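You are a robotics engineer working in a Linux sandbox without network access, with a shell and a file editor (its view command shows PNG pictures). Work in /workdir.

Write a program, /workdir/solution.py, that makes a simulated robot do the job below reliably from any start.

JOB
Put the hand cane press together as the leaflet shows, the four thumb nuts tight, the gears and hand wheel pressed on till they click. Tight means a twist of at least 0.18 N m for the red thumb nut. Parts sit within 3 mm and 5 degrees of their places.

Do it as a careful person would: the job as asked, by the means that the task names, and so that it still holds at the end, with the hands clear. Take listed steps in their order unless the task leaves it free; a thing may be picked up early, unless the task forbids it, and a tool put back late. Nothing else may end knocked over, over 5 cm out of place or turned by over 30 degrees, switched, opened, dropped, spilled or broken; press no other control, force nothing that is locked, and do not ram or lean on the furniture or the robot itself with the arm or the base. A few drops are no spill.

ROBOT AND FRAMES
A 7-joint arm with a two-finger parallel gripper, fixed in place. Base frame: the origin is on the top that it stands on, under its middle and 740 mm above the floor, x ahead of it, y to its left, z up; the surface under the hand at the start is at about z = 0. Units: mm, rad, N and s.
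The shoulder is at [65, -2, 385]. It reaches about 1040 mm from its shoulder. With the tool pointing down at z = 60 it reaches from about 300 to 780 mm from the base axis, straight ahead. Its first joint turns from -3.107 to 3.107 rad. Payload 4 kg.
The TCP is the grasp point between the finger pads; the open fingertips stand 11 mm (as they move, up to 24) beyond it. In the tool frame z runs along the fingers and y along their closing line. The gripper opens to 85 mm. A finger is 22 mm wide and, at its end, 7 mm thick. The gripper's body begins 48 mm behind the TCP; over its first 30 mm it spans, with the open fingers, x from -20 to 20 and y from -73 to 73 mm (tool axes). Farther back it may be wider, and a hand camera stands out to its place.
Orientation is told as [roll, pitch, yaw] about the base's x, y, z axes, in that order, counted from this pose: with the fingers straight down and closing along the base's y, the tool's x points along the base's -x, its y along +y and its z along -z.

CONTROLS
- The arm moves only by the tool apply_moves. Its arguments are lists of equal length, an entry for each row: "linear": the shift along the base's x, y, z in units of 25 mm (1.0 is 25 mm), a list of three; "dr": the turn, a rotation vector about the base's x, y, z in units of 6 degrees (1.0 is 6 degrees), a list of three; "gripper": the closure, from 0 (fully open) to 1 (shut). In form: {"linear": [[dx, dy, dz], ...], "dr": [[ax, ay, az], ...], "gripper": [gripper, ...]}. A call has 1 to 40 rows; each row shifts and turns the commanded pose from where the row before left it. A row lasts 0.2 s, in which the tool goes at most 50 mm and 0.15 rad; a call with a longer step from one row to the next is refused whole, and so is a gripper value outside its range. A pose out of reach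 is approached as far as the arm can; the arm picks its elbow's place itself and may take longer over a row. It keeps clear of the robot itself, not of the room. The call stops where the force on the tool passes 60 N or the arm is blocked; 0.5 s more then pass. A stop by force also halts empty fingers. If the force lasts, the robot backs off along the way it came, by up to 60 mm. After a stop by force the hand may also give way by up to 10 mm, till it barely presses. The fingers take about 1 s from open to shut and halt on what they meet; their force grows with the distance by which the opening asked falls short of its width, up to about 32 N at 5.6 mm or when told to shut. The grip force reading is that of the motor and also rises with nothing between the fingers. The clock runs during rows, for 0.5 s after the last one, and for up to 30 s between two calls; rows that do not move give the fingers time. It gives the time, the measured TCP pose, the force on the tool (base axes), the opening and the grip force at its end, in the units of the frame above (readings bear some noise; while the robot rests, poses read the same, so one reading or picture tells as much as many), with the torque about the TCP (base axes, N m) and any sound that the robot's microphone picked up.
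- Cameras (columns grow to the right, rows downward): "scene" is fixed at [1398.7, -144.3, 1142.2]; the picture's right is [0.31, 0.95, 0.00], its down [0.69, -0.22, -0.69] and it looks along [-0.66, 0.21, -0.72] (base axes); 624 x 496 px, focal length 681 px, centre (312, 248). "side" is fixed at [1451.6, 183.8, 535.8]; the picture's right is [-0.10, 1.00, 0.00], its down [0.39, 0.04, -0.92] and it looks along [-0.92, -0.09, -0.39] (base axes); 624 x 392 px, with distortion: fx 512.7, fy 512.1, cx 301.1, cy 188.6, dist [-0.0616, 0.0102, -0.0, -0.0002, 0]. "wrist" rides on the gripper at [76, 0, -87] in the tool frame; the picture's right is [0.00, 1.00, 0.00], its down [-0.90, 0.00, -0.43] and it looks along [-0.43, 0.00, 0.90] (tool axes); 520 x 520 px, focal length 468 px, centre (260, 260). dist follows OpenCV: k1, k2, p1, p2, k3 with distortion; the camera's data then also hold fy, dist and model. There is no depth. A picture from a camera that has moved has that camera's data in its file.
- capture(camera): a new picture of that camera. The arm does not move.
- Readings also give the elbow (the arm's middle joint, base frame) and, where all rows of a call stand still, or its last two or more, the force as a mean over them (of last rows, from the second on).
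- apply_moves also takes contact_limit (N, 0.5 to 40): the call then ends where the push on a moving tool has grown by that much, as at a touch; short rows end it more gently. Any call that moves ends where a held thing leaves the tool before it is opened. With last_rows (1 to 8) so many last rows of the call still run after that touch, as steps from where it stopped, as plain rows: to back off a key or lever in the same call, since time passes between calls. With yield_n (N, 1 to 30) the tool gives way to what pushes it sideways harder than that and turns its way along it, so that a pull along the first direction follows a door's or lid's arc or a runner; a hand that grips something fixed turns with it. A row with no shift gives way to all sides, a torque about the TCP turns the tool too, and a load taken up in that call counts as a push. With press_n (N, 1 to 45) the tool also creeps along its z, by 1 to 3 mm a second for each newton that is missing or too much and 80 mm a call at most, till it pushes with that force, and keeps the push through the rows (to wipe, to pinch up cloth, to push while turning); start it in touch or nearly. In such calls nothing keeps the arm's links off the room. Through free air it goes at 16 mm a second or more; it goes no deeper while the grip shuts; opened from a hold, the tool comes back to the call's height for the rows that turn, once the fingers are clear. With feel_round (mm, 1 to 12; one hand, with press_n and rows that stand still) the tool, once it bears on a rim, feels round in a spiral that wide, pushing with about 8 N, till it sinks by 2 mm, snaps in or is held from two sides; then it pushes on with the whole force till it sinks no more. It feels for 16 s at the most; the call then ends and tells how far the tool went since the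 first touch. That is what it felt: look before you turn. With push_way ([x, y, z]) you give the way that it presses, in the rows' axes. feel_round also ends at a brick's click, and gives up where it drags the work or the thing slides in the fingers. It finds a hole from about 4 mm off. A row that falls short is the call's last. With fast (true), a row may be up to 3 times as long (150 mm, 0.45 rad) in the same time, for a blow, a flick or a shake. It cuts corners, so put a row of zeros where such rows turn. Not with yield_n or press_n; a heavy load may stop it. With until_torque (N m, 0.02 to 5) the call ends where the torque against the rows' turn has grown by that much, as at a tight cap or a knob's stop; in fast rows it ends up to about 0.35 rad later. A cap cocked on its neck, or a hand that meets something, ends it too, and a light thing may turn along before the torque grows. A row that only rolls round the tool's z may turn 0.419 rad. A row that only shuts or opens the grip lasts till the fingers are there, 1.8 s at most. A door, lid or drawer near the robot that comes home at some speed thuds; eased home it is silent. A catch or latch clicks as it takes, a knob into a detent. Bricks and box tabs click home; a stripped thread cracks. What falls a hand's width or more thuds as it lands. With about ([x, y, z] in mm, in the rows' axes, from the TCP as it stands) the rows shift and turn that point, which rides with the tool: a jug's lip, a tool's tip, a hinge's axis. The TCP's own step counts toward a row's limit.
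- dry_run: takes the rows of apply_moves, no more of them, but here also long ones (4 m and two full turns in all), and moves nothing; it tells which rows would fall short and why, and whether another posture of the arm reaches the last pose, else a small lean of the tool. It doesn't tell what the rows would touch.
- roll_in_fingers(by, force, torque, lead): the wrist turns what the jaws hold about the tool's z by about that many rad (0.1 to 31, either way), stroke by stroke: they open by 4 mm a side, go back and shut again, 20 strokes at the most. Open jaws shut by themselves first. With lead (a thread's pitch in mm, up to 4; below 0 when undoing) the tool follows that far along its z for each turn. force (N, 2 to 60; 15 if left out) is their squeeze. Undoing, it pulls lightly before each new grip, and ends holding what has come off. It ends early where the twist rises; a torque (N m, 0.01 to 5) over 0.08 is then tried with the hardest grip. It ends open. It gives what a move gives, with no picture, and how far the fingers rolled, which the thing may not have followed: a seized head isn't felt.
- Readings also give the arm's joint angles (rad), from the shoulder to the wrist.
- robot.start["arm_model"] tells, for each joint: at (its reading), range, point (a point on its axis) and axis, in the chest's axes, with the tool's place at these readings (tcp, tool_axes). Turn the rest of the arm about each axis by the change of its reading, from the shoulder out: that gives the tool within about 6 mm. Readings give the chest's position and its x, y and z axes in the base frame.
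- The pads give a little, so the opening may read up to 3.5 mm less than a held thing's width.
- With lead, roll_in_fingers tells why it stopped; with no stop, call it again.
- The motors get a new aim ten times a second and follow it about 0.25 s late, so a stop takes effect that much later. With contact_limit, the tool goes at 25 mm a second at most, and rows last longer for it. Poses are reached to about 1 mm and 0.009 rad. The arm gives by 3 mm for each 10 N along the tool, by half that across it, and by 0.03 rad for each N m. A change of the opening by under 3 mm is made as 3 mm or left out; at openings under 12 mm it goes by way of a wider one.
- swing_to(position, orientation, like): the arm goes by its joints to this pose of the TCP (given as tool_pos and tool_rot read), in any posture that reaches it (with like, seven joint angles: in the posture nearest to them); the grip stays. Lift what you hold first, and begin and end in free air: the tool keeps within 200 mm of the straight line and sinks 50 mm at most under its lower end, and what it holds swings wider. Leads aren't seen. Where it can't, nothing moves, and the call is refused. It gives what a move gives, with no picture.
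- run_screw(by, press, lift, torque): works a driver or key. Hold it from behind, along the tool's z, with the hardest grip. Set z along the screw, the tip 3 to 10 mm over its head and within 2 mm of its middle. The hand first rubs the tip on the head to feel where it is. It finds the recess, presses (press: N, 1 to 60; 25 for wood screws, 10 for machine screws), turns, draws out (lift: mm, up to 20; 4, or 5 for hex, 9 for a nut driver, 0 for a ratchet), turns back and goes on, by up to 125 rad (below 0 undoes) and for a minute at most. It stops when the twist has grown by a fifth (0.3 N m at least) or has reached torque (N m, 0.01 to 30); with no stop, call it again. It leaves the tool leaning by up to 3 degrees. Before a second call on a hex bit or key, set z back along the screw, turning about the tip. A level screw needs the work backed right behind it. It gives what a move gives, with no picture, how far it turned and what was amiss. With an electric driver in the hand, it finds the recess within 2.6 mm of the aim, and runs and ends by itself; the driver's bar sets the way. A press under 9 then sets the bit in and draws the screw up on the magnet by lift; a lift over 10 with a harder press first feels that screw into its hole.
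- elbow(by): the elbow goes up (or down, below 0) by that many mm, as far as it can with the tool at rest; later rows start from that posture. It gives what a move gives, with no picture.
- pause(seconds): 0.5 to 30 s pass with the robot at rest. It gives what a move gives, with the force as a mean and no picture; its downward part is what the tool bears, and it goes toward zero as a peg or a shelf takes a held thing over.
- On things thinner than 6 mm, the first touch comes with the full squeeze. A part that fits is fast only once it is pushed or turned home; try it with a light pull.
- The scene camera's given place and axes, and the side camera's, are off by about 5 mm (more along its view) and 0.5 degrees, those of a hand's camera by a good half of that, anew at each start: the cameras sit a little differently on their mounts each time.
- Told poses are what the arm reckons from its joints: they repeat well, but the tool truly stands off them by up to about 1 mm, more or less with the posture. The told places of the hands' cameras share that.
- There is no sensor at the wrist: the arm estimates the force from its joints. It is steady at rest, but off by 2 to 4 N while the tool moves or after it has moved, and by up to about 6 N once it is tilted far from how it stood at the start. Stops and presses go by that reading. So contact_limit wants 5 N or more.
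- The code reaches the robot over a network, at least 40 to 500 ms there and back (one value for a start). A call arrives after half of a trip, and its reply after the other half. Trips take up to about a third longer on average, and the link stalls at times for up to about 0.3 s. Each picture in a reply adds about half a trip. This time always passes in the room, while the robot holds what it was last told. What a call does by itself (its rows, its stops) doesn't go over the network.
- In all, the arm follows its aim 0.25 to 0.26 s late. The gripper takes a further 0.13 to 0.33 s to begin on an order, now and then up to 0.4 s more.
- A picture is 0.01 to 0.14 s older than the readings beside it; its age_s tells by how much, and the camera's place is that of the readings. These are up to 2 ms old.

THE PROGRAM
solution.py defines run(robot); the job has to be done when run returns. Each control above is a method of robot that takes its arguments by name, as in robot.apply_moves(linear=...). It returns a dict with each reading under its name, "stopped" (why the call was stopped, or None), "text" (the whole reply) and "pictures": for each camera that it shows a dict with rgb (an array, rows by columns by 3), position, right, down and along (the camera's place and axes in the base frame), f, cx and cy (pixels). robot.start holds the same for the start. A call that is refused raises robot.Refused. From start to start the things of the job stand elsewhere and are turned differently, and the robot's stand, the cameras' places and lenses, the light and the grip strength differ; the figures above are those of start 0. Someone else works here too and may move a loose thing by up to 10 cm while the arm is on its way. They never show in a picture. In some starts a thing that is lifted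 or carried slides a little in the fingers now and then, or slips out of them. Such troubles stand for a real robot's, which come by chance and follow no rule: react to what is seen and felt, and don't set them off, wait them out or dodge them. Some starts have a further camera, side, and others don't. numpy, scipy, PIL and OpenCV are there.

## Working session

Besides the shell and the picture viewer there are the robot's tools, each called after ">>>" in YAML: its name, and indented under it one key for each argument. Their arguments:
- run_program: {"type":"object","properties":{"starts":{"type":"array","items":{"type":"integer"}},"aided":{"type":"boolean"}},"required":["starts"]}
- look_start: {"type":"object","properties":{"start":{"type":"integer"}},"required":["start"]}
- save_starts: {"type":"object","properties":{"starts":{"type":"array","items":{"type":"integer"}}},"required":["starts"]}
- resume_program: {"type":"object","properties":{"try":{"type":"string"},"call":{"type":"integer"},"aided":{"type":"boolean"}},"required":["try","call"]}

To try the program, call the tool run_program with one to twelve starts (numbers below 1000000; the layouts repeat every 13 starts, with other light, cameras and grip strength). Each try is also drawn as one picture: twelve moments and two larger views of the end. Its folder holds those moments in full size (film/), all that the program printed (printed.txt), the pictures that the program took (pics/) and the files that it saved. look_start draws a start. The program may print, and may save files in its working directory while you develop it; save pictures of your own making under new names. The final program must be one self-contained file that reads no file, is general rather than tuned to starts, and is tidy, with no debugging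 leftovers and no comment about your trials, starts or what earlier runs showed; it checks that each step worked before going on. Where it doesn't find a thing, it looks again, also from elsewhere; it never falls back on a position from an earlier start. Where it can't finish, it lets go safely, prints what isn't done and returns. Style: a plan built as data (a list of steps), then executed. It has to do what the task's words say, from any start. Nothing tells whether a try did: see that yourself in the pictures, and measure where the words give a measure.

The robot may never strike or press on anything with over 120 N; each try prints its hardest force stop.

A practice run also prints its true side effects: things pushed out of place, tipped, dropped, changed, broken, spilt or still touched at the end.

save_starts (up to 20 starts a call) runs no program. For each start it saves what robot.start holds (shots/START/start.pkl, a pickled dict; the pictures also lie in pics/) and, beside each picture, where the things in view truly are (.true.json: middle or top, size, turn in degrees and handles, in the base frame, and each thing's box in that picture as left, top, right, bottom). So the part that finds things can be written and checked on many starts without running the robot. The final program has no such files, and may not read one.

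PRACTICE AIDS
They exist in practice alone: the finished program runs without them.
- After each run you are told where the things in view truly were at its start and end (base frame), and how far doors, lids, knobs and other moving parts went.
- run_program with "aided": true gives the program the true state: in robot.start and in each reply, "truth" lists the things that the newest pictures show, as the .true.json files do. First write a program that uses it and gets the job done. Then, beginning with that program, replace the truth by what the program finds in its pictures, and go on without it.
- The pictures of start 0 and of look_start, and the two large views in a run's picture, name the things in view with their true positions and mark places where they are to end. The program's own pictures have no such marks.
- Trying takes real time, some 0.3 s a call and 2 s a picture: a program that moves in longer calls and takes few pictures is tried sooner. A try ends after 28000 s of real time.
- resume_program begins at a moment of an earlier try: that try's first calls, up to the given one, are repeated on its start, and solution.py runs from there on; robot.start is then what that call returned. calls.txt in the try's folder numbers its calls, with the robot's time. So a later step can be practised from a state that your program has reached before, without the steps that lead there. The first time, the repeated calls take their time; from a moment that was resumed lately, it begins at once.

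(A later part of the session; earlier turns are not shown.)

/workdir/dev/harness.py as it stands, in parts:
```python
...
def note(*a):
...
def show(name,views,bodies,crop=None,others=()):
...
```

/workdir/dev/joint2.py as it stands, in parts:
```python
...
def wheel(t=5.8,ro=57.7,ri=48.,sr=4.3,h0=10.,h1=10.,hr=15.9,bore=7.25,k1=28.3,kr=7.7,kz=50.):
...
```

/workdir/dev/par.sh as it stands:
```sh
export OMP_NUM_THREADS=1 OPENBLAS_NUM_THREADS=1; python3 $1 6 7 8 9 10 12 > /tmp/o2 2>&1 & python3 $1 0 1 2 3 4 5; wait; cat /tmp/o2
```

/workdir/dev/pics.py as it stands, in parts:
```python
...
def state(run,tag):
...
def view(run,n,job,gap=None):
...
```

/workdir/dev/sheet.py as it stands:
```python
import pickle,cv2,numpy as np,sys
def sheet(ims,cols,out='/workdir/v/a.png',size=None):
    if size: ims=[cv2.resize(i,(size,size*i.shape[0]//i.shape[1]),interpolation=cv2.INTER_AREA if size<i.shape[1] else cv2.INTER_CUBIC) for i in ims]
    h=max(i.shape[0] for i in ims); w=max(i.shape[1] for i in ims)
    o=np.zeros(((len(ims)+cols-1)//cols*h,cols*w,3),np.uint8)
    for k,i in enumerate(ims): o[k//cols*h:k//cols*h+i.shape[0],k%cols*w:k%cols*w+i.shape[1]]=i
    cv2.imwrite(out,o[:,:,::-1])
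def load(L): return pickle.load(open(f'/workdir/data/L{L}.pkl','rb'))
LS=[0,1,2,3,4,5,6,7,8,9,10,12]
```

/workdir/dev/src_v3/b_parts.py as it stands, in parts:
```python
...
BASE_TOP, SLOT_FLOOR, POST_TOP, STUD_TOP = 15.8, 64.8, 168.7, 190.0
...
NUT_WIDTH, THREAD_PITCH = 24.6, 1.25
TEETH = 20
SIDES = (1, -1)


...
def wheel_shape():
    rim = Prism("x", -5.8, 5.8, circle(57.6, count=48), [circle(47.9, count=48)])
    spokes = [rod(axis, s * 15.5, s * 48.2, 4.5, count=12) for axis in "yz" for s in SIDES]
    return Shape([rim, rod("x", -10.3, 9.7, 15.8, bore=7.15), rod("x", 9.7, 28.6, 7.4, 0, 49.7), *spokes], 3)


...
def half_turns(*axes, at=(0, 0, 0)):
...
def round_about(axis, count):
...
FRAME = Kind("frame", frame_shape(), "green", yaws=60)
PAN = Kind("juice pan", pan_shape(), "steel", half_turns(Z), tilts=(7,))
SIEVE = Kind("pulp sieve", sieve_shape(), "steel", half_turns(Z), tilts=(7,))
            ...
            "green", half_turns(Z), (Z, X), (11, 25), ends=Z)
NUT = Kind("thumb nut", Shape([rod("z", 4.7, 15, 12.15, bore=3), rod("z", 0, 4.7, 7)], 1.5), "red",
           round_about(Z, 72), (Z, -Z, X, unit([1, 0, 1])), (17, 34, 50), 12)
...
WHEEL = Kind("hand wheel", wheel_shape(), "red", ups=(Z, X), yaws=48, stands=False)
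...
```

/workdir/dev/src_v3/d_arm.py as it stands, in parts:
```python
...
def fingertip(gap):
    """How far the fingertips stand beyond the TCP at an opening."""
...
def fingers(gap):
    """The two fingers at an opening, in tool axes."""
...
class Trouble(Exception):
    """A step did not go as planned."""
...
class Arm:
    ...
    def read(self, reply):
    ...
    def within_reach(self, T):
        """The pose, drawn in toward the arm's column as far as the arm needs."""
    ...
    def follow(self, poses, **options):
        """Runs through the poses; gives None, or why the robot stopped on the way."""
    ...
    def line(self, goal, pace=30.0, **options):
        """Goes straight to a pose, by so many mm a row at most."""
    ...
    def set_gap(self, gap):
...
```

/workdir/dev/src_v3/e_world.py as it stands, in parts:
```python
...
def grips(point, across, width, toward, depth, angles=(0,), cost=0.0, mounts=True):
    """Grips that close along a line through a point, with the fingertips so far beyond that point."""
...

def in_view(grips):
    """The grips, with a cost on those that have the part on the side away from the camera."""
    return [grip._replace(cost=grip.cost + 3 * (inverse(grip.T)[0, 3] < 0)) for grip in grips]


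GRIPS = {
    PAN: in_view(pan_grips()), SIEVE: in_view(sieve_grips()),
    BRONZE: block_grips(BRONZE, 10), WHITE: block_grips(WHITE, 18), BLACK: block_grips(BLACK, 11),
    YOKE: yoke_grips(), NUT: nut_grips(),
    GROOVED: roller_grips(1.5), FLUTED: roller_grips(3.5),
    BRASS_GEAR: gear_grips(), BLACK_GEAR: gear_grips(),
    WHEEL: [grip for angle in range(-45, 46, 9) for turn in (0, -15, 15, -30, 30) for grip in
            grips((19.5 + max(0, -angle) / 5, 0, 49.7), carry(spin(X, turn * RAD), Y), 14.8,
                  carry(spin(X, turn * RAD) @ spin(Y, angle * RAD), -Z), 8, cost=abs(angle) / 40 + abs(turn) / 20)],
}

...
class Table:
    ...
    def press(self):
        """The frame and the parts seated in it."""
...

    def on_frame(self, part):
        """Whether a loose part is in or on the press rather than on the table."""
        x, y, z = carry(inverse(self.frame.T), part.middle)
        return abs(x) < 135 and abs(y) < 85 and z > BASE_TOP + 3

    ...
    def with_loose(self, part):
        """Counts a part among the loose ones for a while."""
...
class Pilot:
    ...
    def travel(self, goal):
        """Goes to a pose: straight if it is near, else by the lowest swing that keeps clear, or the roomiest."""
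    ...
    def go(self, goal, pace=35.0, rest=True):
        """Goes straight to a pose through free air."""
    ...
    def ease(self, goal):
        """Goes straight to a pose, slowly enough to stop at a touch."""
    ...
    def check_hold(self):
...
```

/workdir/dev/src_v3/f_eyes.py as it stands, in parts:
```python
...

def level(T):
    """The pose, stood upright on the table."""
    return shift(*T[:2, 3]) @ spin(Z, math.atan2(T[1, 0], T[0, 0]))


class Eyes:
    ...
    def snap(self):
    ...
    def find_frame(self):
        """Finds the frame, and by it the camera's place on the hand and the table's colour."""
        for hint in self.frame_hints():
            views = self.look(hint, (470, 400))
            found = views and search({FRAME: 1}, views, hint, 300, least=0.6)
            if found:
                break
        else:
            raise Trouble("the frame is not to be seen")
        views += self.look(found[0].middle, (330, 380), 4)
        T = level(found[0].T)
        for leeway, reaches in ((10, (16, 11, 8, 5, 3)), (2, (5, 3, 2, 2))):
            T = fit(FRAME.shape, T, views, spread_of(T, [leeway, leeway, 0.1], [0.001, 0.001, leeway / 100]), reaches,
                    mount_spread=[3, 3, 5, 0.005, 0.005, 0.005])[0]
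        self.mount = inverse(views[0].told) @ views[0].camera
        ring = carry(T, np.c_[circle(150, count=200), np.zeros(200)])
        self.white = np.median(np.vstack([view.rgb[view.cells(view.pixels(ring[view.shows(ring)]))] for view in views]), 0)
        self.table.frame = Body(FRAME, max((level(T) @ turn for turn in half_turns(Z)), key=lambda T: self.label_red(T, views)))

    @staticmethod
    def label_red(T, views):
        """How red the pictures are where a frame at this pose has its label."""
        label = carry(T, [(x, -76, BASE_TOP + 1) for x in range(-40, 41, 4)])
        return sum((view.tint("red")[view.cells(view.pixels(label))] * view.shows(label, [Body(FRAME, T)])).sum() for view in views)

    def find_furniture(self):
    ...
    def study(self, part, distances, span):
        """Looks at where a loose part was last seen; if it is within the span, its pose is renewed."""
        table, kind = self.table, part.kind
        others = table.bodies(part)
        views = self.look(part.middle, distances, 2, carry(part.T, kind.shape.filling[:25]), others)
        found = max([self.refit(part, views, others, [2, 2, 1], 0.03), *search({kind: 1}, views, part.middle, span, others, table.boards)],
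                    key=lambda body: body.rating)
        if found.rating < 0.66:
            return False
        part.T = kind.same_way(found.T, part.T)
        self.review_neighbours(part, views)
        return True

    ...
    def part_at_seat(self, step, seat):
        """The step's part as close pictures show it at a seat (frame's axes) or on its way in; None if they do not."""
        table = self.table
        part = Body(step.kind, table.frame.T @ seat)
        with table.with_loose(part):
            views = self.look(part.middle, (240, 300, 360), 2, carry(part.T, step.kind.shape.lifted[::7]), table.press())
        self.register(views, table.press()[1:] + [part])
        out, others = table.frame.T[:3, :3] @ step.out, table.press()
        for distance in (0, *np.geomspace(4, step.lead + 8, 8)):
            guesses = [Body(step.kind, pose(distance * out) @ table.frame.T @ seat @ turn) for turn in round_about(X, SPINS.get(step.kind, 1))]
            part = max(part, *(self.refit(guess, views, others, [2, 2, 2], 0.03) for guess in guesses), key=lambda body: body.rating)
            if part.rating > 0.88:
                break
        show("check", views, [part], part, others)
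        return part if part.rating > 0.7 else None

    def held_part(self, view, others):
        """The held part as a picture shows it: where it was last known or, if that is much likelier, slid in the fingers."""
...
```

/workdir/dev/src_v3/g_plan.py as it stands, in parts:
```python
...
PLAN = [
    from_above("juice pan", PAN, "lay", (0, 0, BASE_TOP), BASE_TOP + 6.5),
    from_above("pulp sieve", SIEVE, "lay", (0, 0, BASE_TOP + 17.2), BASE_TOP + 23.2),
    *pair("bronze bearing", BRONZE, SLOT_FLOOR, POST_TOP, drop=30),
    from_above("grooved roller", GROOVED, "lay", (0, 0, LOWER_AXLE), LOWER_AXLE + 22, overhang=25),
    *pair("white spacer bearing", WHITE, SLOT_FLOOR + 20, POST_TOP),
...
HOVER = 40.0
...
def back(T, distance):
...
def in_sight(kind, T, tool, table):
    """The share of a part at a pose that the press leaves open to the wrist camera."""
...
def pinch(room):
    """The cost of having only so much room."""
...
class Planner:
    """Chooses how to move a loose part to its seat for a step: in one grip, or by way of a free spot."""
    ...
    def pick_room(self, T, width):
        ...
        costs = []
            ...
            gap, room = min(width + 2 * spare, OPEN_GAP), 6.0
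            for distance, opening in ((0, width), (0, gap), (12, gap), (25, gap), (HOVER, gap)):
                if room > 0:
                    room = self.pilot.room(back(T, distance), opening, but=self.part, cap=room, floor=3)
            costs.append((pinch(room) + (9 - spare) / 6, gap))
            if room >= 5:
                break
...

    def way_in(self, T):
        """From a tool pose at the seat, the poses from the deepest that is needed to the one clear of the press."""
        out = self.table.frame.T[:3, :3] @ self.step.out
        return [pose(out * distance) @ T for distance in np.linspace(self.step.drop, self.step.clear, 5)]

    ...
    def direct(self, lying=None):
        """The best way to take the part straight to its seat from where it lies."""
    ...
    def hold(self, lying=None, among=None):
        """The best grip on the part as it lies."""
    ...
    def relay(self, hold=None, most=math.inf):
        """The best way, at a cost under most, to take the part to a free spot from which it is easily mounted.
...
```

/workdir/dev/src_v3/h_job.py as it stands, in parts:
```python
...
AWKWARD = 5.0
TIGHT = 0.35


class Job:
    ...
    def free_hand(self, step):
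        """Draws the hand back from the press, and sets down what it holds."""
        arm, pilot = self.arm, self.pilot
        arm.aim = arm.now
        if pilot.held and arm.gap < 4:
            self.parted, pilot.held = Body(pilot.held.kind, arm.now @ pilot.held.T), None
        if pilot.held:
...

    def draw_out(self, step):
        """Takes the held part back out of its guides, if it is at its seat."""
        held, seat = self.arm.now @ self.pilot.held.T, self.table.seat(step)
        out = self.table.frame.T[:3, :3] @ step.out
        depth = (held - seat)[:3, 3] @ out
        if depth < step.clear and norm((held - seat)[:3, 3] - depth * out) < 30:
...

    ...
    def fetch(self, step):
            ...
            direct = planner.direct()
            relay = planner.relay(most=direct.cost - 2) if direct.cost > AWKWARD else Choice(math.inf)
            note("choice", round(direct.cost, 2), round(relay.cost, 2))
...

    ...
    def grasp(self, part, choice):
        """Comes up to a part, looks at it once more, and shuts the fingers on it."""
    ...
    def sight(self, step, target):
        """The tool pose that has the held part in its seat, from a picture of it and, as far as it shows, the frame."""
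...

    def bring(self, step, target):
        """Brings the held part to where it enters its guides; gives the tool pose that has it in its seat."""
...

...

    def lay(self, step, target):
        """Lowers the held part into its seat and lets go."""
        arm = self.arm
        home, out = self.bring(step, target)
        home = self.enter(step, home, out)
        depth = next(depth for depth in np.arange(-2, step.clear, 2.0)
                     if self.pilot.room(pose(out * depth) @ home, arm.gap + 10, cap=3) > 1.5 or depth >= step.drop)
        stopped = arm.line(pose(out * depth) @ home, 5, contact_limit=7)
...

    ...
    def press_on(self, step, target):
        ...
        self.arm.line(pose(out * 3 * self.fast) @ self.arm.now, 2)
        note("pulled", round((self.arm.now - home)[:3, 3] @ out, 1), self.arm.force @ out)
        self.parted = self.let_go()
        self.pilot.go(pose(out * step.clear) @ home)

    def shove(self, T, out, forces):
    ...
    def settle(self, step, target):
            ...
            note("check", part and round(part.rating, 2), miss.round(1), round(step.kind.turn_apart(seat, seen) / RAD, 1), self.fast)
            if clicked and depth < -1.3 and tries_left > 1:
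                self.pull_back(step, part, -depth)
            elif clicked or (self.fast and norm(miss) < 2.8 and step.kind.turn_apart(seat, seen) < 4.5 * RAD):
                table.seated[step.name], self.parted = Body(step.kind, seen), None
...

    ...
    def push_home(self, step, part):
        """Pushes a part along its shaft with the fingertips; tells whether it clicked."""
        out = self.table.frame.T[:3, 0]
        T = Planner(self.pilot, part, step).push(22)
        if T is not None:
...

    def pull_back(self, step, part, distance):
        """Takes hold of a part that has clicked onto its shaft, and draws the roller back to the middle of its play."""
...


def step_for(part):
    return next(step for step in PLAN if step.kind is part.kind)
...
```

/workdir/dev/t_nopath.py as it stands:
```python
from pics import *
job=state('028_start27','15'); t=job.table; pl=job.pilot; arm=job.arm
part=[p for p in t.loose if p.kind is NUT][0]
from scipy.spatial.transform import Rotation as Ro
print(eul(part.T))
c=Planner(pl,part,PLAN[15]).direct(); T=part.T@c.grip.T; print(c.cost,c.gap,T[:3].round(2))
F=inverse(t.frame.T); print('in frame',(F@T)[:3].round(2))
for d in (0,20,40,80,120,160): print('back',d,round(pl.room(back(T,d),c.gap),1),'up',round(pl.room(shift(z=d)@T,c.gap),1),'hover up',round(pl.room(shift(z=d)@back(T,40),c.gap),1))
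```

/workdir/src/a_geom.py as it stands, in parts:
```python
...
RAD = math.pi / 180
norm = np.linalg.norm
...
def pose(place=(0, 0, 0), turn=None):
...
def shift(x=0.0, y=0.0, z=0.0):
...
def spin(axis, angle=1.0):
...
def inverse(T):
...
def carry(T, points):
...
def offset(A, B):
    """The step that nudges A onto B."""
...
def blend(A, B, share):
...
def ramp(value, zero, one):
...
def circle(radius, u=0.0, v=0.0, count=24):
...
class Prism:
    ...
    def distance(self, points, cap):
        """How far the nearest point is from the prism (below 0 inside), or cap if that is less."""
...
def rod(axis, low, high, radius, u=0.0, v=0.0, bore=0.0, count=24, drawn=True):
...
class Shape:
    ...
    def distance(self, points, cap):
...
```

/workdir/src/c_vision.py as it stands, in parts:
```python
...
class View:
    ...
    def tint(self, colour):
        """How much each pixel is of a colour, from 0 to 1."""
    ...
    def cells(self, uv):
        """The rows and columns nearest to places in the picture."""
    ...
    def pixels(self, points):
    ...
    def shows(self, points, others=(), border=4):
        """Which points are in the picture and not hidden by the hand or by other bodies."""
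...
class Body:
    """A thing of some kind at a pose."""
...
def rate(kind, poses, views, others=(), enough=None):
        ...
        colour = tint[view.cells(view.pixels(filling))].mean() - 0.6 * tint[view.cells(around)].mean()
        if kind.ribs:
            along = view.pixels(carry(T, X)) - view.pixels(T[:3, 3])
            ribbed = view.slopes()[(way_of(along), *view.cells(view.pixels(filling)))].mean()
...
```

View /workdir/v/a.png

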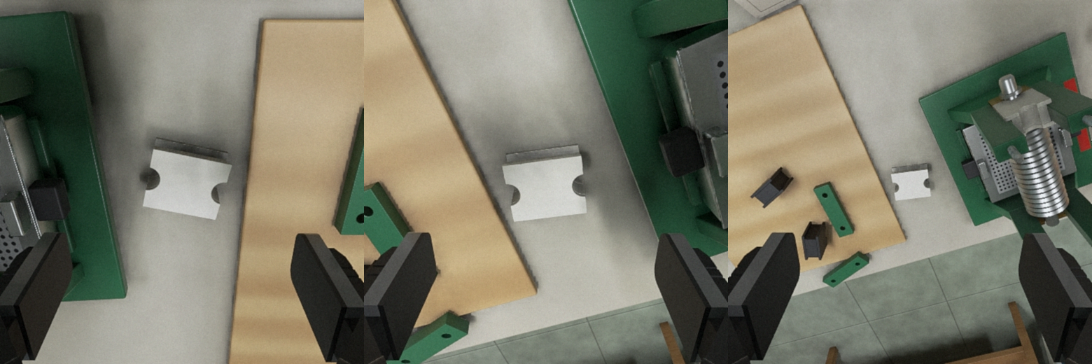

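```bash
cd /workdir; cp dev/src_v3/c_vision.py dev/src_v3/a_geom.py src/; python3 - <<'E'
p='src/c_vision.py'; s=open(p).read()
s=s.replace('''        if kind.ribs:
            along =''','''        if kind.colour == "white":
            inside, outside = (np.percentile(view.light[(*view.cells(at), 2)], 60) + 8 for at in (view.pixels(filling), around))
            colour += 0.7 * ramp(inside / outside, 1.15, 1.5) * min(0.5, 1 - colour)
        if kind.ribs:
            along =''')
open(p,'w').write(s)
E
cd dev; python3 t_white.py | cut -c1-50;  bash par.sh t_survey.py | sed 's/.*| \(white[^|]*\).*/\1/'
```

```text
[297, 301, 305, 308, 311, 315, 320, 323] 4
297 198 0.84 edges 0.76 in 0.46 out 0.58 [179. 180
301 200 0.81 edges 0.75 in 0.53 out 0.75 [189. 190
305 420 1.07 edges 0.82 in 0.94 out 0.78 [193. 194
308 419 1.03 edges 0.76 in 0.96 out 0.74 [205. 205
311 199 0.83 edges 0.76 in 0.49 out 0.64 [181. 182
315 200 0.8 edges 0.74 in 0.5 out 0.72 [181. 182. 
320 542 0.99 edges 0.72 in 0.96 out 0.78 [211. 211
323 477 1.11 edges 0.85 in 0.98 out 0.8 [217. 217.
326 384 0.98 edges 0.73 in 0.88 out 0.73 [168. 168
338 528 1.02 edges 0.77 in 0.93 out 0.8 [208. 208.
341 384 1.18 edges 0.94 in 0.98 out 0.79 [223. 224
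344 468 0.92 edges 0.71 in 0.89 out 0.78 [171. 171
348 199 0.81 edges 0.73 in 0.54 out 0.73 [188. 189
352 199 0.82 edges 0.74 in 0.48 out 0.64 [180. 181
356 421 1.01 edges 0.73 in 0.96 out 0.75 [208. 209
359 419 1.0 edges 0.72 in 0.97 out 0.78 [210. 211.
362 199 0.82 edges 0.73 in 0.49 out 0.61 [186. 187
366 199 0.78 edges 0.7 in 0.48 out 0.66 [161. 163.
370 463 1.13 edges 0.88 in 0.98 out 0.8 [208. 208.
373 558 0.99 edges 0.7 in 0.94 out 0.74 [198. 198.
376 452 0.95 edges 0.72 in 0.92 out 0.78 [181. 181
379 466 0.97 edges 0.7 in 0.94 out 0.8 [189. 190. 
382 487 0.97 edges 0.72 in 0.92 out 0.79 [184. 184
385 339 1.0 edges 0.76 in 0.87 out 0.74 [196. 197.
398 198 0.84 edges 0.72 in 0.47 out 0.46 [151. 152
402 196 0.91 edges 0.77 in 0.64 out 0.68 [213. 214
407 159 0.95 edges 0.88 in 0.5 out 0.6 [167. 168. 
white 98 91 
white 90 89 
white 103 85 
white 101 99 
white 101 99 
white 102 95 
white 92 77 
white 98 97 
white 86 70 
white 82 70 
white 102 101 
white 73 69 
```

```bash
cd /workdir; cp /tmp/found*.pkl data/; python3 - <<'E'
p='src/c_vision.py'; s=open(p).read()
s=s.replace("colour += 0.7 * ramp(inside / outside, 1.15, 1.5) * min(0.5, 1 - colour)","colour = max(colour, 0.5 * ramp(inside / outside, 1.15, 1.5))")
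open(p,'w').write(s)
p='src/f_eyes.py'; s=open(p).read()
s=s.replace("        if found.rating < 0.66:\n","        if found.rating < (0.6 if norm(found.middle - part.middle) < 3 else 0.66):\n")
open(p,'w').write(s)
E
cd dev; python3 t_knob.py; bash lg.sh ../runs/028_start26 "STEP hand wheel" 200; bash lg.sh ../runs/028_start29 "STEP hand wheel" 200 | head -24;  bash lg.sh ../runs/028_start31 "STEP hand wheel" 200 | head -40
```

```text
0.9831420005462227 [246.9 503.4  66.   -0.1   0.1 135.1]
1.0499426765296296 [889.1 214.2  65.7   0.2   0.2  45.1]
1.0303561940825707 [429.2 780.8  65.7   0.2   0.   90.2]
 > STEP hand wheel
 > search [('hand wheel', 1.02, [247.0, 503.4, 66.1, -0.1, 0.1, 135.1])] 1.4s
 > choice 0.0 inf
 > pick 33 0.0 [0 0 -1.]
 > hover 1.05 [-0.36 0.09 -0.04 0 0 0 ]
 > gripped 16.0 14.8 [0.23 0.17 0 0 0 0 ]
 > sight 1.1 [-0.56 0.07 0.01 0 0 0 ] 0.0 [0.232 -0.255 0.091 0 0 0 ]
 > sight 1.08 [-0.47 -0.57 -0.16 0 0 0 ] 0.0 [-0.064 -0.198 0.043 0 0 0 ]
 > entry [0.21 -0.25 -0.07 0 0 0 ]
 > entered None 12.1 lead 20
 > shoved 12 -4.5 False
 > shoved 21 -5.4 False
 > pulled -5.6 0.3660940564938459
 > register 1.0 [-0.208 0.164 0.142 0.001 0.002 0.002]
 > check 1.0 [-1.1 0 0.4] 1.7 False
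 > shoved 12 -0.7 True
 > register 0.98 [0.455 -0.189 0.088 0 -0.001 -0.002]
 > check 1.02 [-2.1 0.3 0.4] 1.3 True
 > pick 33 0.0 [0.02 -0.01 -1. ]
 > hover 1.01 [-0.89 -0.06 0.67 -0.01 0 0 ]
 > gripped 16.0 14.8 [0.14 -0.18 0.22 0 0 0 ]
 > pulled back [-1.4 2.7 1. ]
 > register 1.02 [-0.253 0.003 0.058 0 0.002 0.002]
 > check 1.01 [0.6 -0.1 1.1] 1.8 True
 > STEP hand wheel
 > search [('hand wheel', 1.09, [889.0, 214.2, 65.9, 0.1, 0.1, 45.1])] 1.3s
 > choice 2.64 inf
 > pick 33 1.1 [0.5 0.5 -0.71]
 > hover 0.87 [-0.22 -1.05 0.78 0 0 0 ]
 > gripped 15.7 14.8 [0.3 0.29 -0.45 0 0 0 ]
 > sight 0.9 [-0.29 -0.6 1.63 0 0.01 0 ] 0.0 [0 0 0 0 0 0.]
 > sight 0.9 [0.13 -0.22 0.17 0 0 0 ] 0.0 [-0.23 0 0.002 0 0 0.004]
 > entry [0.6 -0.02 0.49 0 -0.01 0 ]
 > entered None 15.3 lead 20
 > shoved 12 -10.8 False
 > shoved 21 -16.5 False
 > pulled -16.0 1.5616529881353305
 > register 0.97 [-0.015 -0.064 0.127 0 -0.001 0.001]
 > TROUBLE the part is not in its seat [521. -132. 248.]
 > frame 1.01 [-0.2 -0.06 0.15 0 0 0 ]
 > register 0.99 [0.116 0.411 0.137 -0.001 0.002 -0.003]
 > search [('board', 1.15, [773.5, 203.2, -1.7, -0.0, 0.0, 45.1]), ('board', 1.12, [363.2, -208.5, -1.8, 0.0, 0.1, 45.1])] 4.4s
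 > search ('NONE', ['hand wheel']) 3.3s
 > search ('NONE', []) 0.0s
 > search ('NONE', []) 0.0s
 > search ('NONE', []) 0.0s
 > search ('NONE', []) 0.0s
 > search ('NONE', []) 0.0s
 > STEP hand wheel
 > search [('hand wheel', 1.09, [429.1, 780.6, 65.8, 0.1, 0.1, 90.2])] 1.4s
 > choice 2.8 inf
 > pick 33 1.1 [0 0.71 -0.71]
 > hover 0.87 [-0.32 0.01 0.51 0 0 0 ]
 > gripped 15.2 14.8 [-0.12 -0.02 -0.07 0 0 0 ]
 > sight 0.97 [0.31 0.05 2.25 0 0 -0.01] 0.0 [0 0 0 0 0 0.]
 > sight 0.95 [-0.19 0.3 0.16 0 0 0 ] 0.0 [-1.098 -0.013 0.023 0 0 0.027]
 > entry [0.44 -0.44 0.37 0 0 0 ]
 > entered stopped in row 4: TOUCH 17.1 lead 20
 > shoved 12 8.8 False
 > shoved 21 -18.0 False
 > pulled -18.1 -2.544069493338147
 > register 1.04 [-0.299 0.312 -0.228 -0.001 0.001 0.001]
 > TROUBLE the part is not in its seat [291. 468. 248.]
 > frame 1.01 [0.29 0.17 -0.01 0 0 0 ]
 > register 1.05 [-0.347 -0.189 -0.231 -0.002 0 0 ]
 > search [('board', 1.14, [354.5, 109.9, -2.1, 0.1, -0.1, 90.1]), ('board', 1.13, [354.3, 691.6, -1.3, -0.0, -0.0, 90.1])] 4.6s
 > search [('hand wheel', 0.66, [227.0, 353.6, 11.6, -85.6, -89.5, 55.0])] 5.4s
 > search ('NONE', []) 0.0s
 > search ('NONE', []) 0.0s
 > search ('NONE', []) 0.0s
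 > search ('NONE', []) 0.0s
 > search ('NONE', []) 0.0s
 > search ('NONE', []) 0.0s
 > search ('NONE', []) 0.0s
 > search [('hand wheel', 0.59, [227.9, 353.4, 11.2, -126.7, -89.7, 95.9])] 1.5s
 > search [('hand wheel', 0.66, [227.5, 353.7, 10.8, -136.1, -89.8, 105.9])] 1.4s
 > search [('hand wheel', 0.59, [227.9, 354.6, 11.6, -108.9, -89.7, 81.1])] 1.5s
 > choice inf inf
 > TROUBLE the part cannot be gripped [233. 389. 171.]
 > frame 1.01 [0.3 -0.05 0.01 0 0 0 ]
 > search [('board', 1.18, [354.2, 110.0, -2.3, 0.1, -0.0, 90.1]), ('board', 1.15, [354.4, 691.7, -1.2, -0.0, -0.0, 90.1])] 3.5s
 > search [('hand wheel', 0.69, [227.5, 354.6, 11.9, -176.7, -89.1, 59.9])] 5.2s
 > search ('NONE', []) 0.0s
 > search ('NONE', []) 0.0s
 > search ('NONE', []) 0.0s
 > search ('NONE', []) 0.0s
 > search ('NONE', []) 0.0s
 > search ('NONE', []) 0.0s
```

View /workdir/v/a.png

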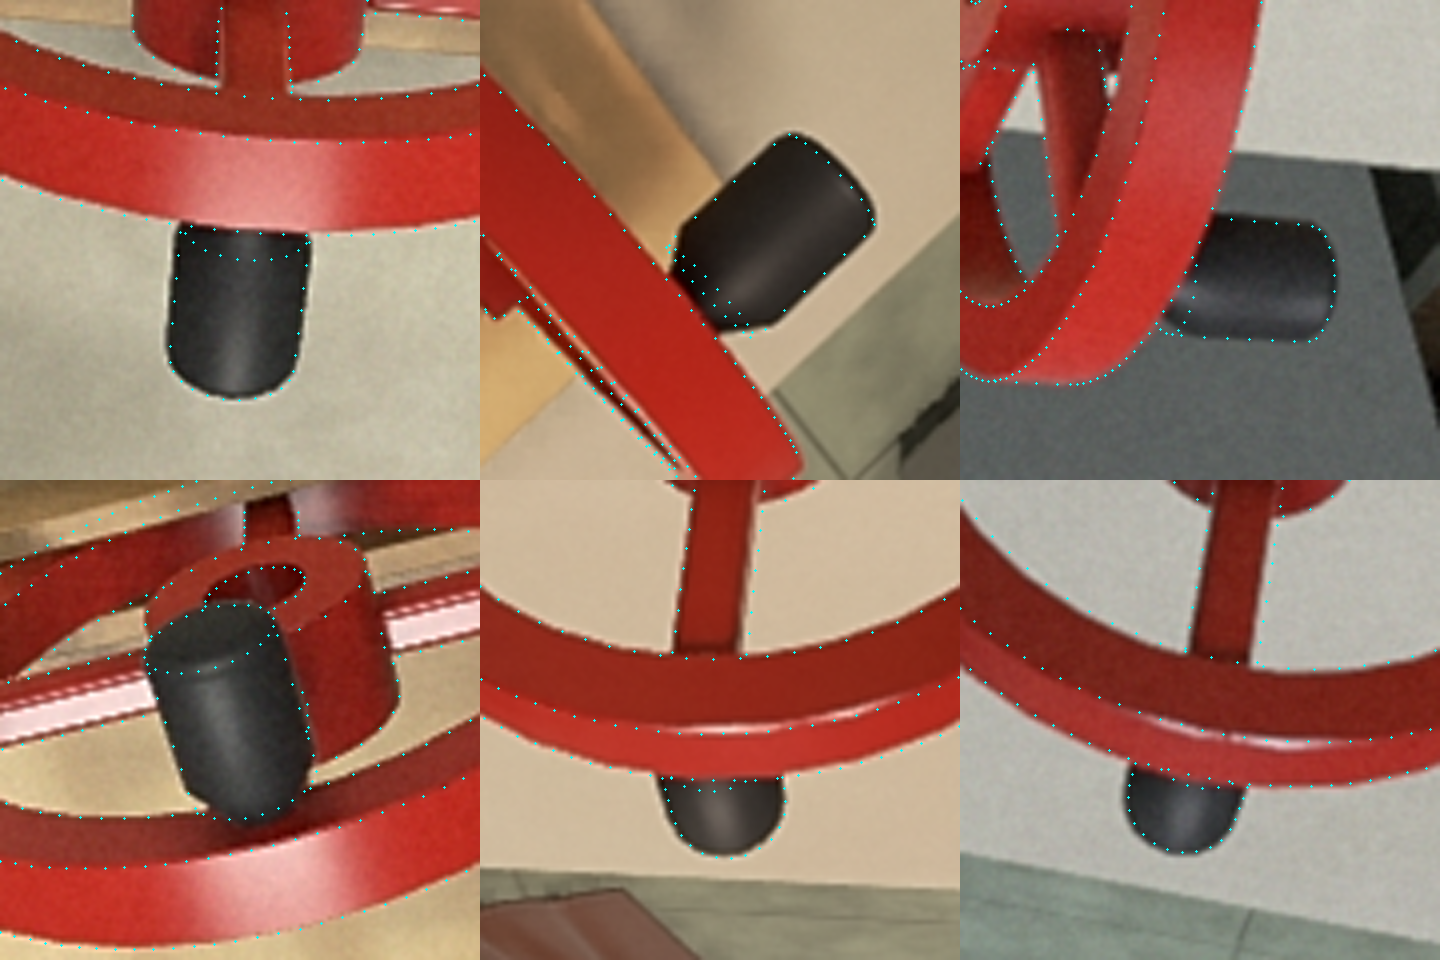

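```bash
cd /workdir; python3 - <<'E'
def sub(p,a,b):
    s=open(p).read(); assert s.count(a)==1,(p,a,s.count(a)); open(p,'w').write(s.replace(a,b))
sub('src/b_parts.py','''rod("x", 9.7, 28.6, 7.4, 0, 49.7), *spokes], 3)''','''rod("x", 11.3, 29, 7.5, 0, KNOB[2]), *spokes], 3)''')
sub('src/b_parts.py','''TEETH = 20
''','''TEETH = 20
KNOB = np.array([20.0, 0.0, 49.7])
''')
sub('src/b_parts.py','rod("z", 4.7, 15, 12.15, bore=3)','rod("z", 4.7, 15, 12.4, bore=3.1)')
sub('src/e_world.py','''    WHEEL: [grip for angle in range(-45, 46, 9) for turn in (0, -15, 15, -30, 30) for grip in
            grips((19.5 + max(0, -angle) / 5, 0, 49.7), carry(spin(X, turn * RAD), Y), 14.8,
                  carry(spin(X, turn * RAD) @ spin(Y, angle * RAD), -Z), 8, cost=abs(angle) / 40 + abs(turn) / 20)],
}''','''    WHEEL: wheel_grips(),
}''')
sub('src/e_world.py','''def in_view(grips):''','''def wheel_grips():
    """Grips on the knob, as near to the rim as the fingers allow. Leaning far over the rim, they hide the wheel."""
    rim = np.array([(5.8, y, z) for radius in (57.6, 47.9) for y, z in circle(radius, count=90)])
    found = []
    for lean, turn in itertools.product(range(-45, 46, 9), range(-60, 61, 15)):
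        across, toward = carry(spin(X, turn * RAD), [Y, carry(spin(Y, lean * RAD), -Z)])
        for out in np.arange(0, 9, 1.5):
            both = grips(KNOB + out * X, across, 15, toward, 8, cost=abs(lean) / 40 + abs(turn) / 30 + out / 8 + max(0, -lean - 18) / 5)
            if min(fingers(gap).shape.distance(carry(inverse(both[0].T), rim), 2) for gap in (15, 24, 33)) >= 1.5:
                found += both
                break
    return found


def in_view(grips):''')
sub('src/g_plan.py','''            for distance, opening in ((0, width), (0, gap), (12, gap), (25, gap), (HOVER, gap)):
                if room > 0:
                    room = self.pilot.room(back(T, distance), opening, but=self.part, cap=room, floor=3)
            costs.append((pinch(room) + (9 - spare) / 6, gap))''','''            way = [*(back(T, distance) for distance in (0, 12, 25, HOVER)), *(shift(z=up) @ back(T, HOVER) for up in (40, 80, 120))]
            for P, opening in [(T, width), *((P, gap) for P in way), *((shift(z=up) @ T, width) for up in (25, 60, 110))]:
                if room > 0:
                    room = self.pilot.room(P, opening, but=self.part, cap=room, floor=3)
            costs.append((pinch(room) + 2 * max(0, 2 - room) + (9 - spare) / 6, gap))''')
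sub('src/f_eyes.py','''        show("check", views, [part], part, others)
''','''        if step.kind is WHEEL:
            part.T = max((part.T @ turn for turn in round_about(X, 4)), key=lambda T: share_of("black", carry(T, [KNOB, KNOB + 5 * X]), views))
        show("check", views, [part], part, others)
''')
sub('src/f_eyes.py','''def level(T):''','''def share_of(colour, points, views, others=()):
    """How much of a colour the pictures show at some points."""
    return sum((view.tint(colour)[view.cells(view.pixels(points))] * view.shows(points, others)).sum() for view in views)


def level(T):''')
sub('src/f_eyes.py','''        self.table.frame = Body(FRAME, max((level(T) @ turn for turn in half_turns(Z)), key=lambda T: self.label_red(T, views)))

    @staticmethod
    def label_red(T, views):
        """How red the pictures are where a frame at this pose has its label."""
        label = carry(T, [(x, -76, BASE_TOP + 1) for x in range(-40, 41, 4)])
        return sum((view.tint("red")[view.cells(view.pixels(label))] * view.shows(label, [Body(FRAME, T)])).sum() for view in views)
''','''        label = [(x, -76, BASE_TOP + 1) for x in range(-40, 41, 4)]
        self.table.frame = max((Body(FRAME, level(T) @ turn) for turn in half_turns(Z)),
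                               key=lambda frame: share_of("red", carry(frame.T, label), views, [frame]))
''')
s=open('src/h_job.py').read()
a=s.index('    def bring(self'); b=s.index('    def lay(self')
s=s[:a]+'''    def insert(self, step, target):
        """Brings the held part to its guides and into them; gives the tool pose that has it in its seat, and the way out."""
        pilot, axes = self.pilot, self.table.frame.T[:3, :3]
        out, across = axes @ step.out, axes @ np.c_[np.cross(step.out, Y), Y]
        before = [shift(z=height) @ pose(out * step.clear) @ target for height in (0, 40, 80)]
        before = next((T for T in before if in_sight(step.kind, T, T @ inverse(pilot.held.T), self.table) > 0.6), before[-1])
        pilot.travel(self.arm.within_reach(before @ inverse(pilot.held.T)))
        home = self.sight(step, target)
        pilot.go(pose(out * step.clear) @ home, 15, rest=False)
        pilot.ease(pose(out * (step.lead + 5)) @ home)
        for aside in ENTRY_TRIES:
            home = pose(across @ aside) @ self.sight(step, target)
            entered = self.enter(step, home, out)
            if entered is not None and (step.method != "press_on" or self.depth_seen(target, out) < step.lead - 4.5):
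                return entered, out
            pilot.go(pose(out * (step.lead + 6)) @ home, 6)
        raise Trouble("the part does not go in")

    def enter(self, step, home, out):
        """Moves the held part into its guides, feeling for them if it has to; gives the tool's pose at the seat, or None."""
        arm, held = self.arm, self.pilot.held
        overhang = home[:3, :3] @ (fingertip(arm.gap) * Z - held.middle)
        entry = pose(0.02 * (overhang - out * (overhang @ out))) @ home
        self.pilot.go(pose(out * (step.lead + 2.5)) @ entry)
        note("entry", offset(pose(out * (step.lead + 2.5)) @ entry, arm.now).round(2))
        stopped = arm.line(pose(out * max(step.lead - 8, 2)) @ entry, 3, contact_limit=7)
        short = (arm.now[:3, 3] - home[:3, 3]) @ out
        note("entered", stopped, round(short, 1), "lead", round(step.lead))
        self.pilot.check_hold()
        if not stopped or short < step.lead - 2.5:
            return home
        if step.kind is not WHEEL:
            arm.follow([arm.aim] * 3, press_n=8, feel_round=3, push_way=(-out).tolist())
            short = (arm.now[:3, 3] - home[:3, 3]) @ out
            note("felt", round(short, 1), offset(home, arm.now).round(2))
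            if short < step.lead - 1.5:
                return pose(-short * out) @ arm.now
        return None

    def depth_seen(self, target, out):
        """How far the held part is short of its seat. Held by its knob, the wheel swivels at a push too light to be felt."""
        view = self.eyes.snap()
        held = self.eyes.held_part(view, self.table.press())
        if held.rating > 0.6:
            self.pilot.held = Body(held.kind, inverse(self.arm.now) @ held.T)
        note("depth", round(held.rating, 2), offset(target, self.arm.now @ self.pilot.held.T).round(2))
        show("depth", [view], [held], others=self.table.press())
        return (self.arm.now @ self.pilot.held.T - target)[:3, 3] @ out

'''+s[b:]
s=s.replace('''        home, out = self.bring(step, target)
        home = self.enter(step, home, out)
''','''        home, out = self.insert(step, target)
''')
s=s.replace('''        home, out = self.bring(step, target)
        seat = home @ pilot.held.T
        self.enter(step, home, out)
''','''        home, out = self.insert(step, target)
        seat = blend(target, home @ pilot.held.T, 0.5)
''')
s=s.replace('''        note("pulled", round((self.arm.now - home)[:3, 3] @ out, 1), self.arm.force @ out)
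''','''        note("pulled", round((self.arm.now - home)[:3, 3] @ out, 1), self.arm.force @ out)
        if not self.fast and self.depth_seen(target, out) > step.lead - 7:
            raise Trouble("the part sticks on its way in")
''')
s=s.replace('''TIGHT = 0.35
''','''TIGHT = 0.35
ENTRY_TRIES = ((0, 0), (-1.3, 0), (1.3, 0), (0, 1.3), (0, -1.3))
''')
s=s.replace('''            if clicked and depth < -1.3 and tries_left > 1:
                self.pull_back(step, part, -depth)
''','''            off_centre = step.kind in (PAN, SIEVE) and 1.6 < norm((seen - step.seat)[:2, 3]) < 8 and abs(depth) < 2
            if (off_centre or (clicked and depth < -1.3)) and tries_left > 1:
                self.centre(step, part)
''')
a=s.index('    def pull_back(self'); b=s.index('def step_for')
s=s[:a]+'''    def centre(self, step, part):
        """Takes hold of a part that has play in its seat, or whose roller has, and draws it to the middle of that play."""
        arm, frame = self.arm, self.table.frame
        choice = Planner(self.pilot, part, step).hold()
        if choice.grip:
            way = (frame.T @ step.seat - part.T)[:3, 3] * (1, 1, 0)
            with self.table.with_loose(part):
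                self.grasp(part, choice)
            if step.method == "press_on":
                way = frame.T[:3, 0] * (way @ frame.T[:3, 0] + 1)
            else:
                way = (frame.T @ step.seat - part.T)[:3, 3] * (1, 1, 0)
            arm.line(pose(way) @ arm.aim, 3)
            note("centred", way.round(1), arm.force)
            arm.set_gap(choice.gap)
            self.pilot.go(back(arm.aim, HOVER), 15)


'''+s[b:]
open('src/h_job.py','w').write(s)
E
cd dev; python3 -c "
import sys,time; sys.path.insert(0,'../src'); t=time.time()
from h_job import *
print(time.time()-t,len(GRIPS[WHEEL]))"; python3 t_nopath.py; python3 checks.py '028_*' | head -4
```

```text
0.9867839813232422 148
[ 507.8 -400.     7.1    7.7  -48.2   -5. ]
juice pan        6 mean [ 0.1 -0.7  0.7] sd [0.8 0.6 0.1] max 2.0 deg 0.5 minrate 0.91
    [[0.7, -1.3, 1.0, 0.4], [-0.2, -1.2, 0.6, 0.5], [1.2, -1.4, 0.7, 0.1], [0.5, -0.3, 0.6, 0.4], [-0.4, 0.1, 0.7, 0.2], [-1.2, -0.0, 0.7, 0.3]]
pulp sieve       6 mean [-0.6  0.4  0.3] sd [0.9 0.6 0.2] max 2.7 deg 0.6 minrate 1.0
    [[-0.9, 0.4, 0.1, 0.4], [-0.0, -0.4, 0.3, 0.2], [0.4, 0.9, 0.2, 0.2], [0.1, 0.6, 0.2, 0.2], [-2.3, 1.2, 0.6, 0.6], [-0.9, -0.2, 0.4, 0.3]]Traceback (most recent call last):
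  File "/workdir/dev/t_nopath.py", line 6, in <module>
    c=Planner(pl,part,PLAN[15]).direct(); T=part.T@c.grip.T; print(c.cost,c.gap,T[:3].round(2))
                                                   ^^^^^^^^
AttributeError: 'NoneType' object has no attribute 'T'
```

```bash
cd /workdir/dev; bash par.sh t_plan.py
```

```text
0 jui 0.2 | pul 2.0(12,12) | bro 1.0 | bro 1.8 | gro 1.4 | whi 0.3 | whi 2.1(0,0) | flu 2.0(20,25) | bla 0.1 | bla 0.7 | yok 0.6 | yok 3.0(0,0) | thu 0.1 | thu 0.1 | thu 0.3 | thu R[inf>2.2:17,30 lean46>0] 0.1<5s> | bra 1.1 | bla 0.6 | han 0.0 | 23
1 jui 3.4(12,12) | pul 4.8(12,12) | bro 1.7 | bro R[inf>1.7:15,15 lean0>0] 0.3<5s> | gro 0.5 | whi 1.3 | whi 2.0(0,0) | flu 0.1 | bla 0.7 | bla 0.7 | yok 2.0(0,0) | yok 2.2(0,0) | thu 0.1<4s> | thu 0.1<4s> | thu R[inf>3.3:30,30 lean1>0] 0.1<9s> | thu R[inf>1.5:21,30 lean50>0] 0.1<8s> | bra 4.2(15,23) | bla 0.9 | han 1.3 | 36
2 jui 3.5(0,0) | pul 3.5(12,12) | bro 0.7 | bro 0.8 | gro 0.0 | whi 0.3 | whi 0.8 | flu 0.0 | bla 0.1 | bla 0.2 | yok 0.7 | yok 0.8 | thu 0.2 | thu R[inf>1.6:29,30 lean1>0] 0.1<7s> | thu R[inf>1.2:14,15 lean1>0] 0.1<6s> | thu R[inf>1.4:15,30 lean45>0] 0.1<7s> | bra 5.1(9,10)<5s> | bla 2.7(10,27) | han 3.0(34,35) | 34
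3 jui 3.6(12,12) | pul 4.2(12,12) | bro 0.3 | bro 1.6 | gro 0.9 | whi 0.3 | whi 1.2 | flu 0.0 | bla 0.1 | bla 0.7 | yok 0.7 | yok 2.1(0,0) | thu 0.1 | thu 1.6 | thu R[inf>1.9:29,30 lean1>0] 0.1 | thu R[inf>1.6:29,30 lean1>0] 0.1 | bra 5.3(0,0)<5s> | bla 4.5(9,9) | han 4.2(35,35) | 20
4 jui 3.6(12,12) | pul 4.5(12,12) | bro 0.3 | bro 1.1 | gro 0.0 | whi 0.3 | whi 1.1 | flu 0.0 | bla 0.1 | bla 0.7 | yok 0.7 | yok 1.2 | thu 1.5 | thu R[inf>1.6:29,30 lean1>0] 0.1<4s> | thu R[inf>1.3:14,15 lean1>0] 0.2<5s> | thu R[inf>1.2:11,15 lean4>0] 0.1<5s> | bra 3.0(10,10) | bla 1.4 | han 2.7(23,23) | 23
5 jui 4.1(24,24) | pul 3.2(12,12) | bro 1.8 | bro R[inf>1.4:15,15 lean0>0] 0.3 | gro 1.5 | whi 0.9 | whi R[inf>22.5:0,0 lean90>90] R[inf>5.5:45,45 lean90>0] 0.9<21s> | flu 0.5 | bla 0.7 | bla 2.2(10,10) | yok 0.7 | yok 1.9 | thu 0.1 | thu 1.8 | thu R[inf>1.6:14,15 lean1>0] 0.1 | thu R[inf>1.6:29,30 lean1>0] 0.1<5s> | bra 5.7(0,0)<87s> | bla 4.9(9,9) | han 6.7(31,31) | 127
6 jui 3.7(24,24) | pul 3.6(12,12) | bro 0.3 | bro 1.7 | gro 0.2 | whi 0.3 | whi 0.3 | flu 0.0 | bla 0.1 | bla 0.7 | yok 0.7 | yok 1.3 | thu R[inf>1.3:15,15 lean0>0] 0.1 | thu R[inf>1.6:30,30 lean1>0] 0.1 | thu R[inf>1.2:14,15 lean1>0] 0.1 | thu R[inf>17.3:15,30 lean90>45] 0.7<9s> | bra 5.2(9,10)<7s> | bla 2.9(10,27) | han 4.8(35,35) | 31
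7 jui 3.6(12,12) | pul 4.4(12,12) | bro 0.3 | bro 1.6 | gro 0.0 | whi 1.0 | whi 1.5 | flu 0.0 | bla 0.1 | bla 0.7 | yok 1.2 | yok 1.3 | thu 0.2 | thu 0.2 | thu R[inf>1.3:14,15 lean1>0] 0.2<7s> | thu R[inf>1.6:29,30 lean1>0] 0.1<5s> | bra 3.0(9,10) | bla 1.4 | han 3.4(23,23) | 22
8 jui 3.3(24,24) | pul 3.7(12,12) | bro 1.4 | bro R[inf>1.3:20,20 lean2>0] 0.3 | gro 1.0 | whi 1.1 | whi R[inf>1.4:15,15 lean0>0] 0.3 | flu 0.0 | bla 0.7 | bla 0.9 | yok 1.5 | yok 1.9 | thu 0.1 | thu 1.1 | thu 2.0 | thu R[inf>1.8:29,30 lean1>0] 0.2 | bra 6.4(1,0)<60s> | bla 4.5(9,9) | han 4.4(35,35) | 82
9 jui 2.4(6,12) | pul 3.5(12,12) | bro 0.4 | bro 0.9 | gro 0.9 | whi 0.3 | whi 0.3 | flu 0.0 | bla 0.1 | bla 1.8 | yok 0.6 | yok 2.2(0,0) | thu 1.5 | thu R[inf>1.6:30,30 lean0>0] 0.1 | thu R[inf>1.6:28,30 lean2>0] 0.1<5s> | thu R[inf>28.5:46,17 lean43>45] 0.7<16s> | bra 5.5(1,0)<83s> | bla 4.4(9,9) | han 4.2(35,34) | 117
10 jui 3.9(12,12) | pul 4.9(12,12) | bro 0.5 | bro 1.5 | gro 0.0 | whi 0.3 | whi 1.3 | flu 0.0 | bla 0.1 | bla 0.7 | yok 0.7 | yok 1.2 | thu 0.2 | thu 0.3 | thu 1.0 | thu R[inf>1.5:17,30 lean14>0] 0.1 | bra 4.3(10,10) | bla 2.7(10,28) | han 3.2(35,35) | 18
12 jui 4.9(24,24) | pul 4.4(12,12) | bro 2.5(0,0) | bro R[inf>1.3:20,20 lean1>0] 0.3 | gro 0.0 | whi 0.3 | whi 1.1 | flu 0.0 | bla 0.7 | bla 2.2(20,20) | yok 1.8 | yok 2.4(10,10) | thu 0.2 | thu 2.0(0,0) | thu R[inf>1.4:15,15 lean1>0] 0.3 | thu R[inf>3.1:22,60 lean47>0] 0.3<5s> | bra 4.4(9,10) | bla 1.5 | han 2.7(34,35) | 20
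```

```bash
cd /workdir; python3 - <<'E'
import re
def sub(p,a,b,n=1):
    s=open(p).read(); assert s.count(a)==n,(p,a,s.count(a)); open(p,'w').write(s.replace(a,b))
sub('src/e_world.py','''    def on_frame(self, part):''','''    def way_out(self, step):
        """The direction in which a step's part comes off the press."""
        return self.frame.T[:3, :3] @ step.out

    def on_frame(self, part):''')
sub('src/f_eyes.py',"table.frame.T[:3, :3] @ step.out, table.press()","table.way_out(step), table.press()")
sub('src/g_plan.py',"self.table.frame.T[:3, :3] @ self.step.out","self.table.way_out(self.step)",2)
h='src/h_job.py'
sub(h,'''        held, seat = self.arm.now @ self.pilot.held.T, self.table.seat(step)
        out = self.table.frame.T[:3, :3] @ step.out
''','''        held, seat, out = self.arm.now @ self.pilot.held.T, self.table.seat(step), self.table.way_out(step)
''')
sub(h,'''gives the tool pose that has it in its seat, and the way out."""
        pilot, axes = self.pilot, self.table.frame.T[:3, :3]
        out, across = axes @ step.out, axes @ np.c_[np.cross(step.out, Y), Y]
''','''gives its seat as seen, and the tool pose that has it there."""
        pilot, out = self.pilot, self.table.way_out(step)
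        across = self.table.frame.T[:3, :3] @ np.c_[np.cross(step.out, Y), Y]
''')
sub(h,'''            home = pose(across @ aside) @ self.sight(step, target)
            entered = self.enter(step, home, out)
            if entered is not None and (step.method != "press_on" or self.depth_seen(target, out) < step.lead - 4.5):
                return entered, out
''','''            home = self.sight(step, target)
            seat, entered = home @ pilot.held.T, self.enter(step, pose(across @ aside) @ home)
            if entered is not None and (step.method != "press_on" or self.depth_seen(step, seat) < step.lead - 4.5):
                return seat, entered
''')
sub(h,'''    def enter(self, step, home, out):''','''    def enter(self, step, home):''')
sub(h,'''        arm, held = self.arm, self.pilot.held
        overhang''','''        arm, held, out = self.arm, self.pilot.held, self.table.way_out(step)
        overhang''')
sub(h,"def depth_seen(self, target, out):","def depth_seen(self, step, seat):")
sub(h,"offset(target, self.arm.now @ self.pilot.held.T)","offset(seat, self.arm.now @ self.pilot.held.T)")
sub(h,"return (self.arm.now @ self.pilot.held.T - target)[:3, 3] @ out","return (self.arm.now @ self.pilot.held.T - seat)[:3, 3] @ self.table.way_out(step)")
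sub(h,'''        arm = self.arm
        home, out = self.insert(step, target)
''','''        arm, out = self.arm, self.table.way_out(step)
        home = self.insert(step, target)[1]
''')
sub(h,'''        arm, pilot = self.arm, self.pilot
        home, out = self.insert(step, target)
        seat = blend(target, home @ pilot.held.T, 0.5)
''','''        arm, pilot, out = self.arm, self.pilot, self.table.way_out(step)
        seat, home = self.insert(step, target)
''')
sub(h,'''        home, out = self.insert(step, target)
        self.shove''','''        out = self.table.way_out(step)
        seat, home = self.insert(step, target)
        self.shove''')
sub(h,"self.depth_seen(target, out) > step.lead - 7","self.depth_seen(step, seat) > step.lead - 7")
sub(h,"        out = self.table.frame.T[:3, 0]\n        T = Planner","        out = self.table.way_out(step)\n        T = Planner")
sub(h,'''        arm, frame = self.arm, self.table.frame
        choice = Planner(self.pilot, part, step).hold()
        if choice.grip:
            way = (frame.T @ step.seat - part.T)[:3, 3] * (1, 1, 0)
            with self.table.with_loose(part):
                self.grasp(part, choice)
            if step.method == "press_on":
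                way = frame.T[:3, 0] * (way @ frame.T[:3, 0] + 1)
            else:
                way = (frame.T @ step.seat - part.T)[:3, 3] * (1, 1, 0)
            arm.line(pose(way) @ arm.aim, 3)
''','''        arm, out = self.arm, self.table.way_out(step)
        choice = Planner(self.pilot, part, step).hold()
        if choice.grip:
            way = (self.table.frame.T @ step.seat - part.T)[:3, 3] * (1, 1, 0)
            way = out * (way @ out + 1) if step.method == "press_on" else way
            with self.table.with_loose(part):
                self.grasp(part, choice)
            arm.line(pose(way) @ arm.aim, 2)
''')
sub(h,"if direct.cost > AWKWARD else","if direct.cost > AWKWARD + 3 * (part.kind in RACKS) else")
E
cd dev; cat > /tmp/x.py <<'E'
import sys; sys.path.insert(0,'/workdir/dev')
from pics import *
job=state('028_start27','15'); t=job.table; pl=job.pilot; arm=job.arm
part=[p for p in t.loose if p.kind is NUT][0]
c=Planner(pl,part,PLAN[15]).relay(); T=part.T@c.grip.T; print(c.cost,c.gap,T[:3].round(2),c.target.round(2))
for d in (0,20,40,80,120,160): print('back',d,round(pl.room(back(T,d),c.gap),1),'up',round(pl.room(shift(z=d)@T,c.gap),1),'hover up',round(pl.room(shift(z=d)@back(T,40),c.gap),1))
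E
python3 /tmp/x.py
```

```text
1.6668822885852832 42.6 [[  -0.95   -0.01    0.31  493.33]
 [   0.02    1.      0.09 -402.55]
 [  -0.31    0.09   -0.95   33.83]] [[  -0.87    0.5     0.    579.44]
 [  -0.5    -0.87    0.   -414.82]
 [   0.      0.      1.      8.  ]
 [   0.      0.      0.      1.  ]]
back 0 6.1 up 6.1 hover up 10.9
back 20 9.5 up 10.3 hover up 27.3
back 40 10.9 up 13.2 hover up 30.0
back 80 27.9 up 30.0 hover up 30.0
back 120 29.8 up 30.0 hover up 30.0
back 160 30.0 up 30.0 hover up 30.0
```

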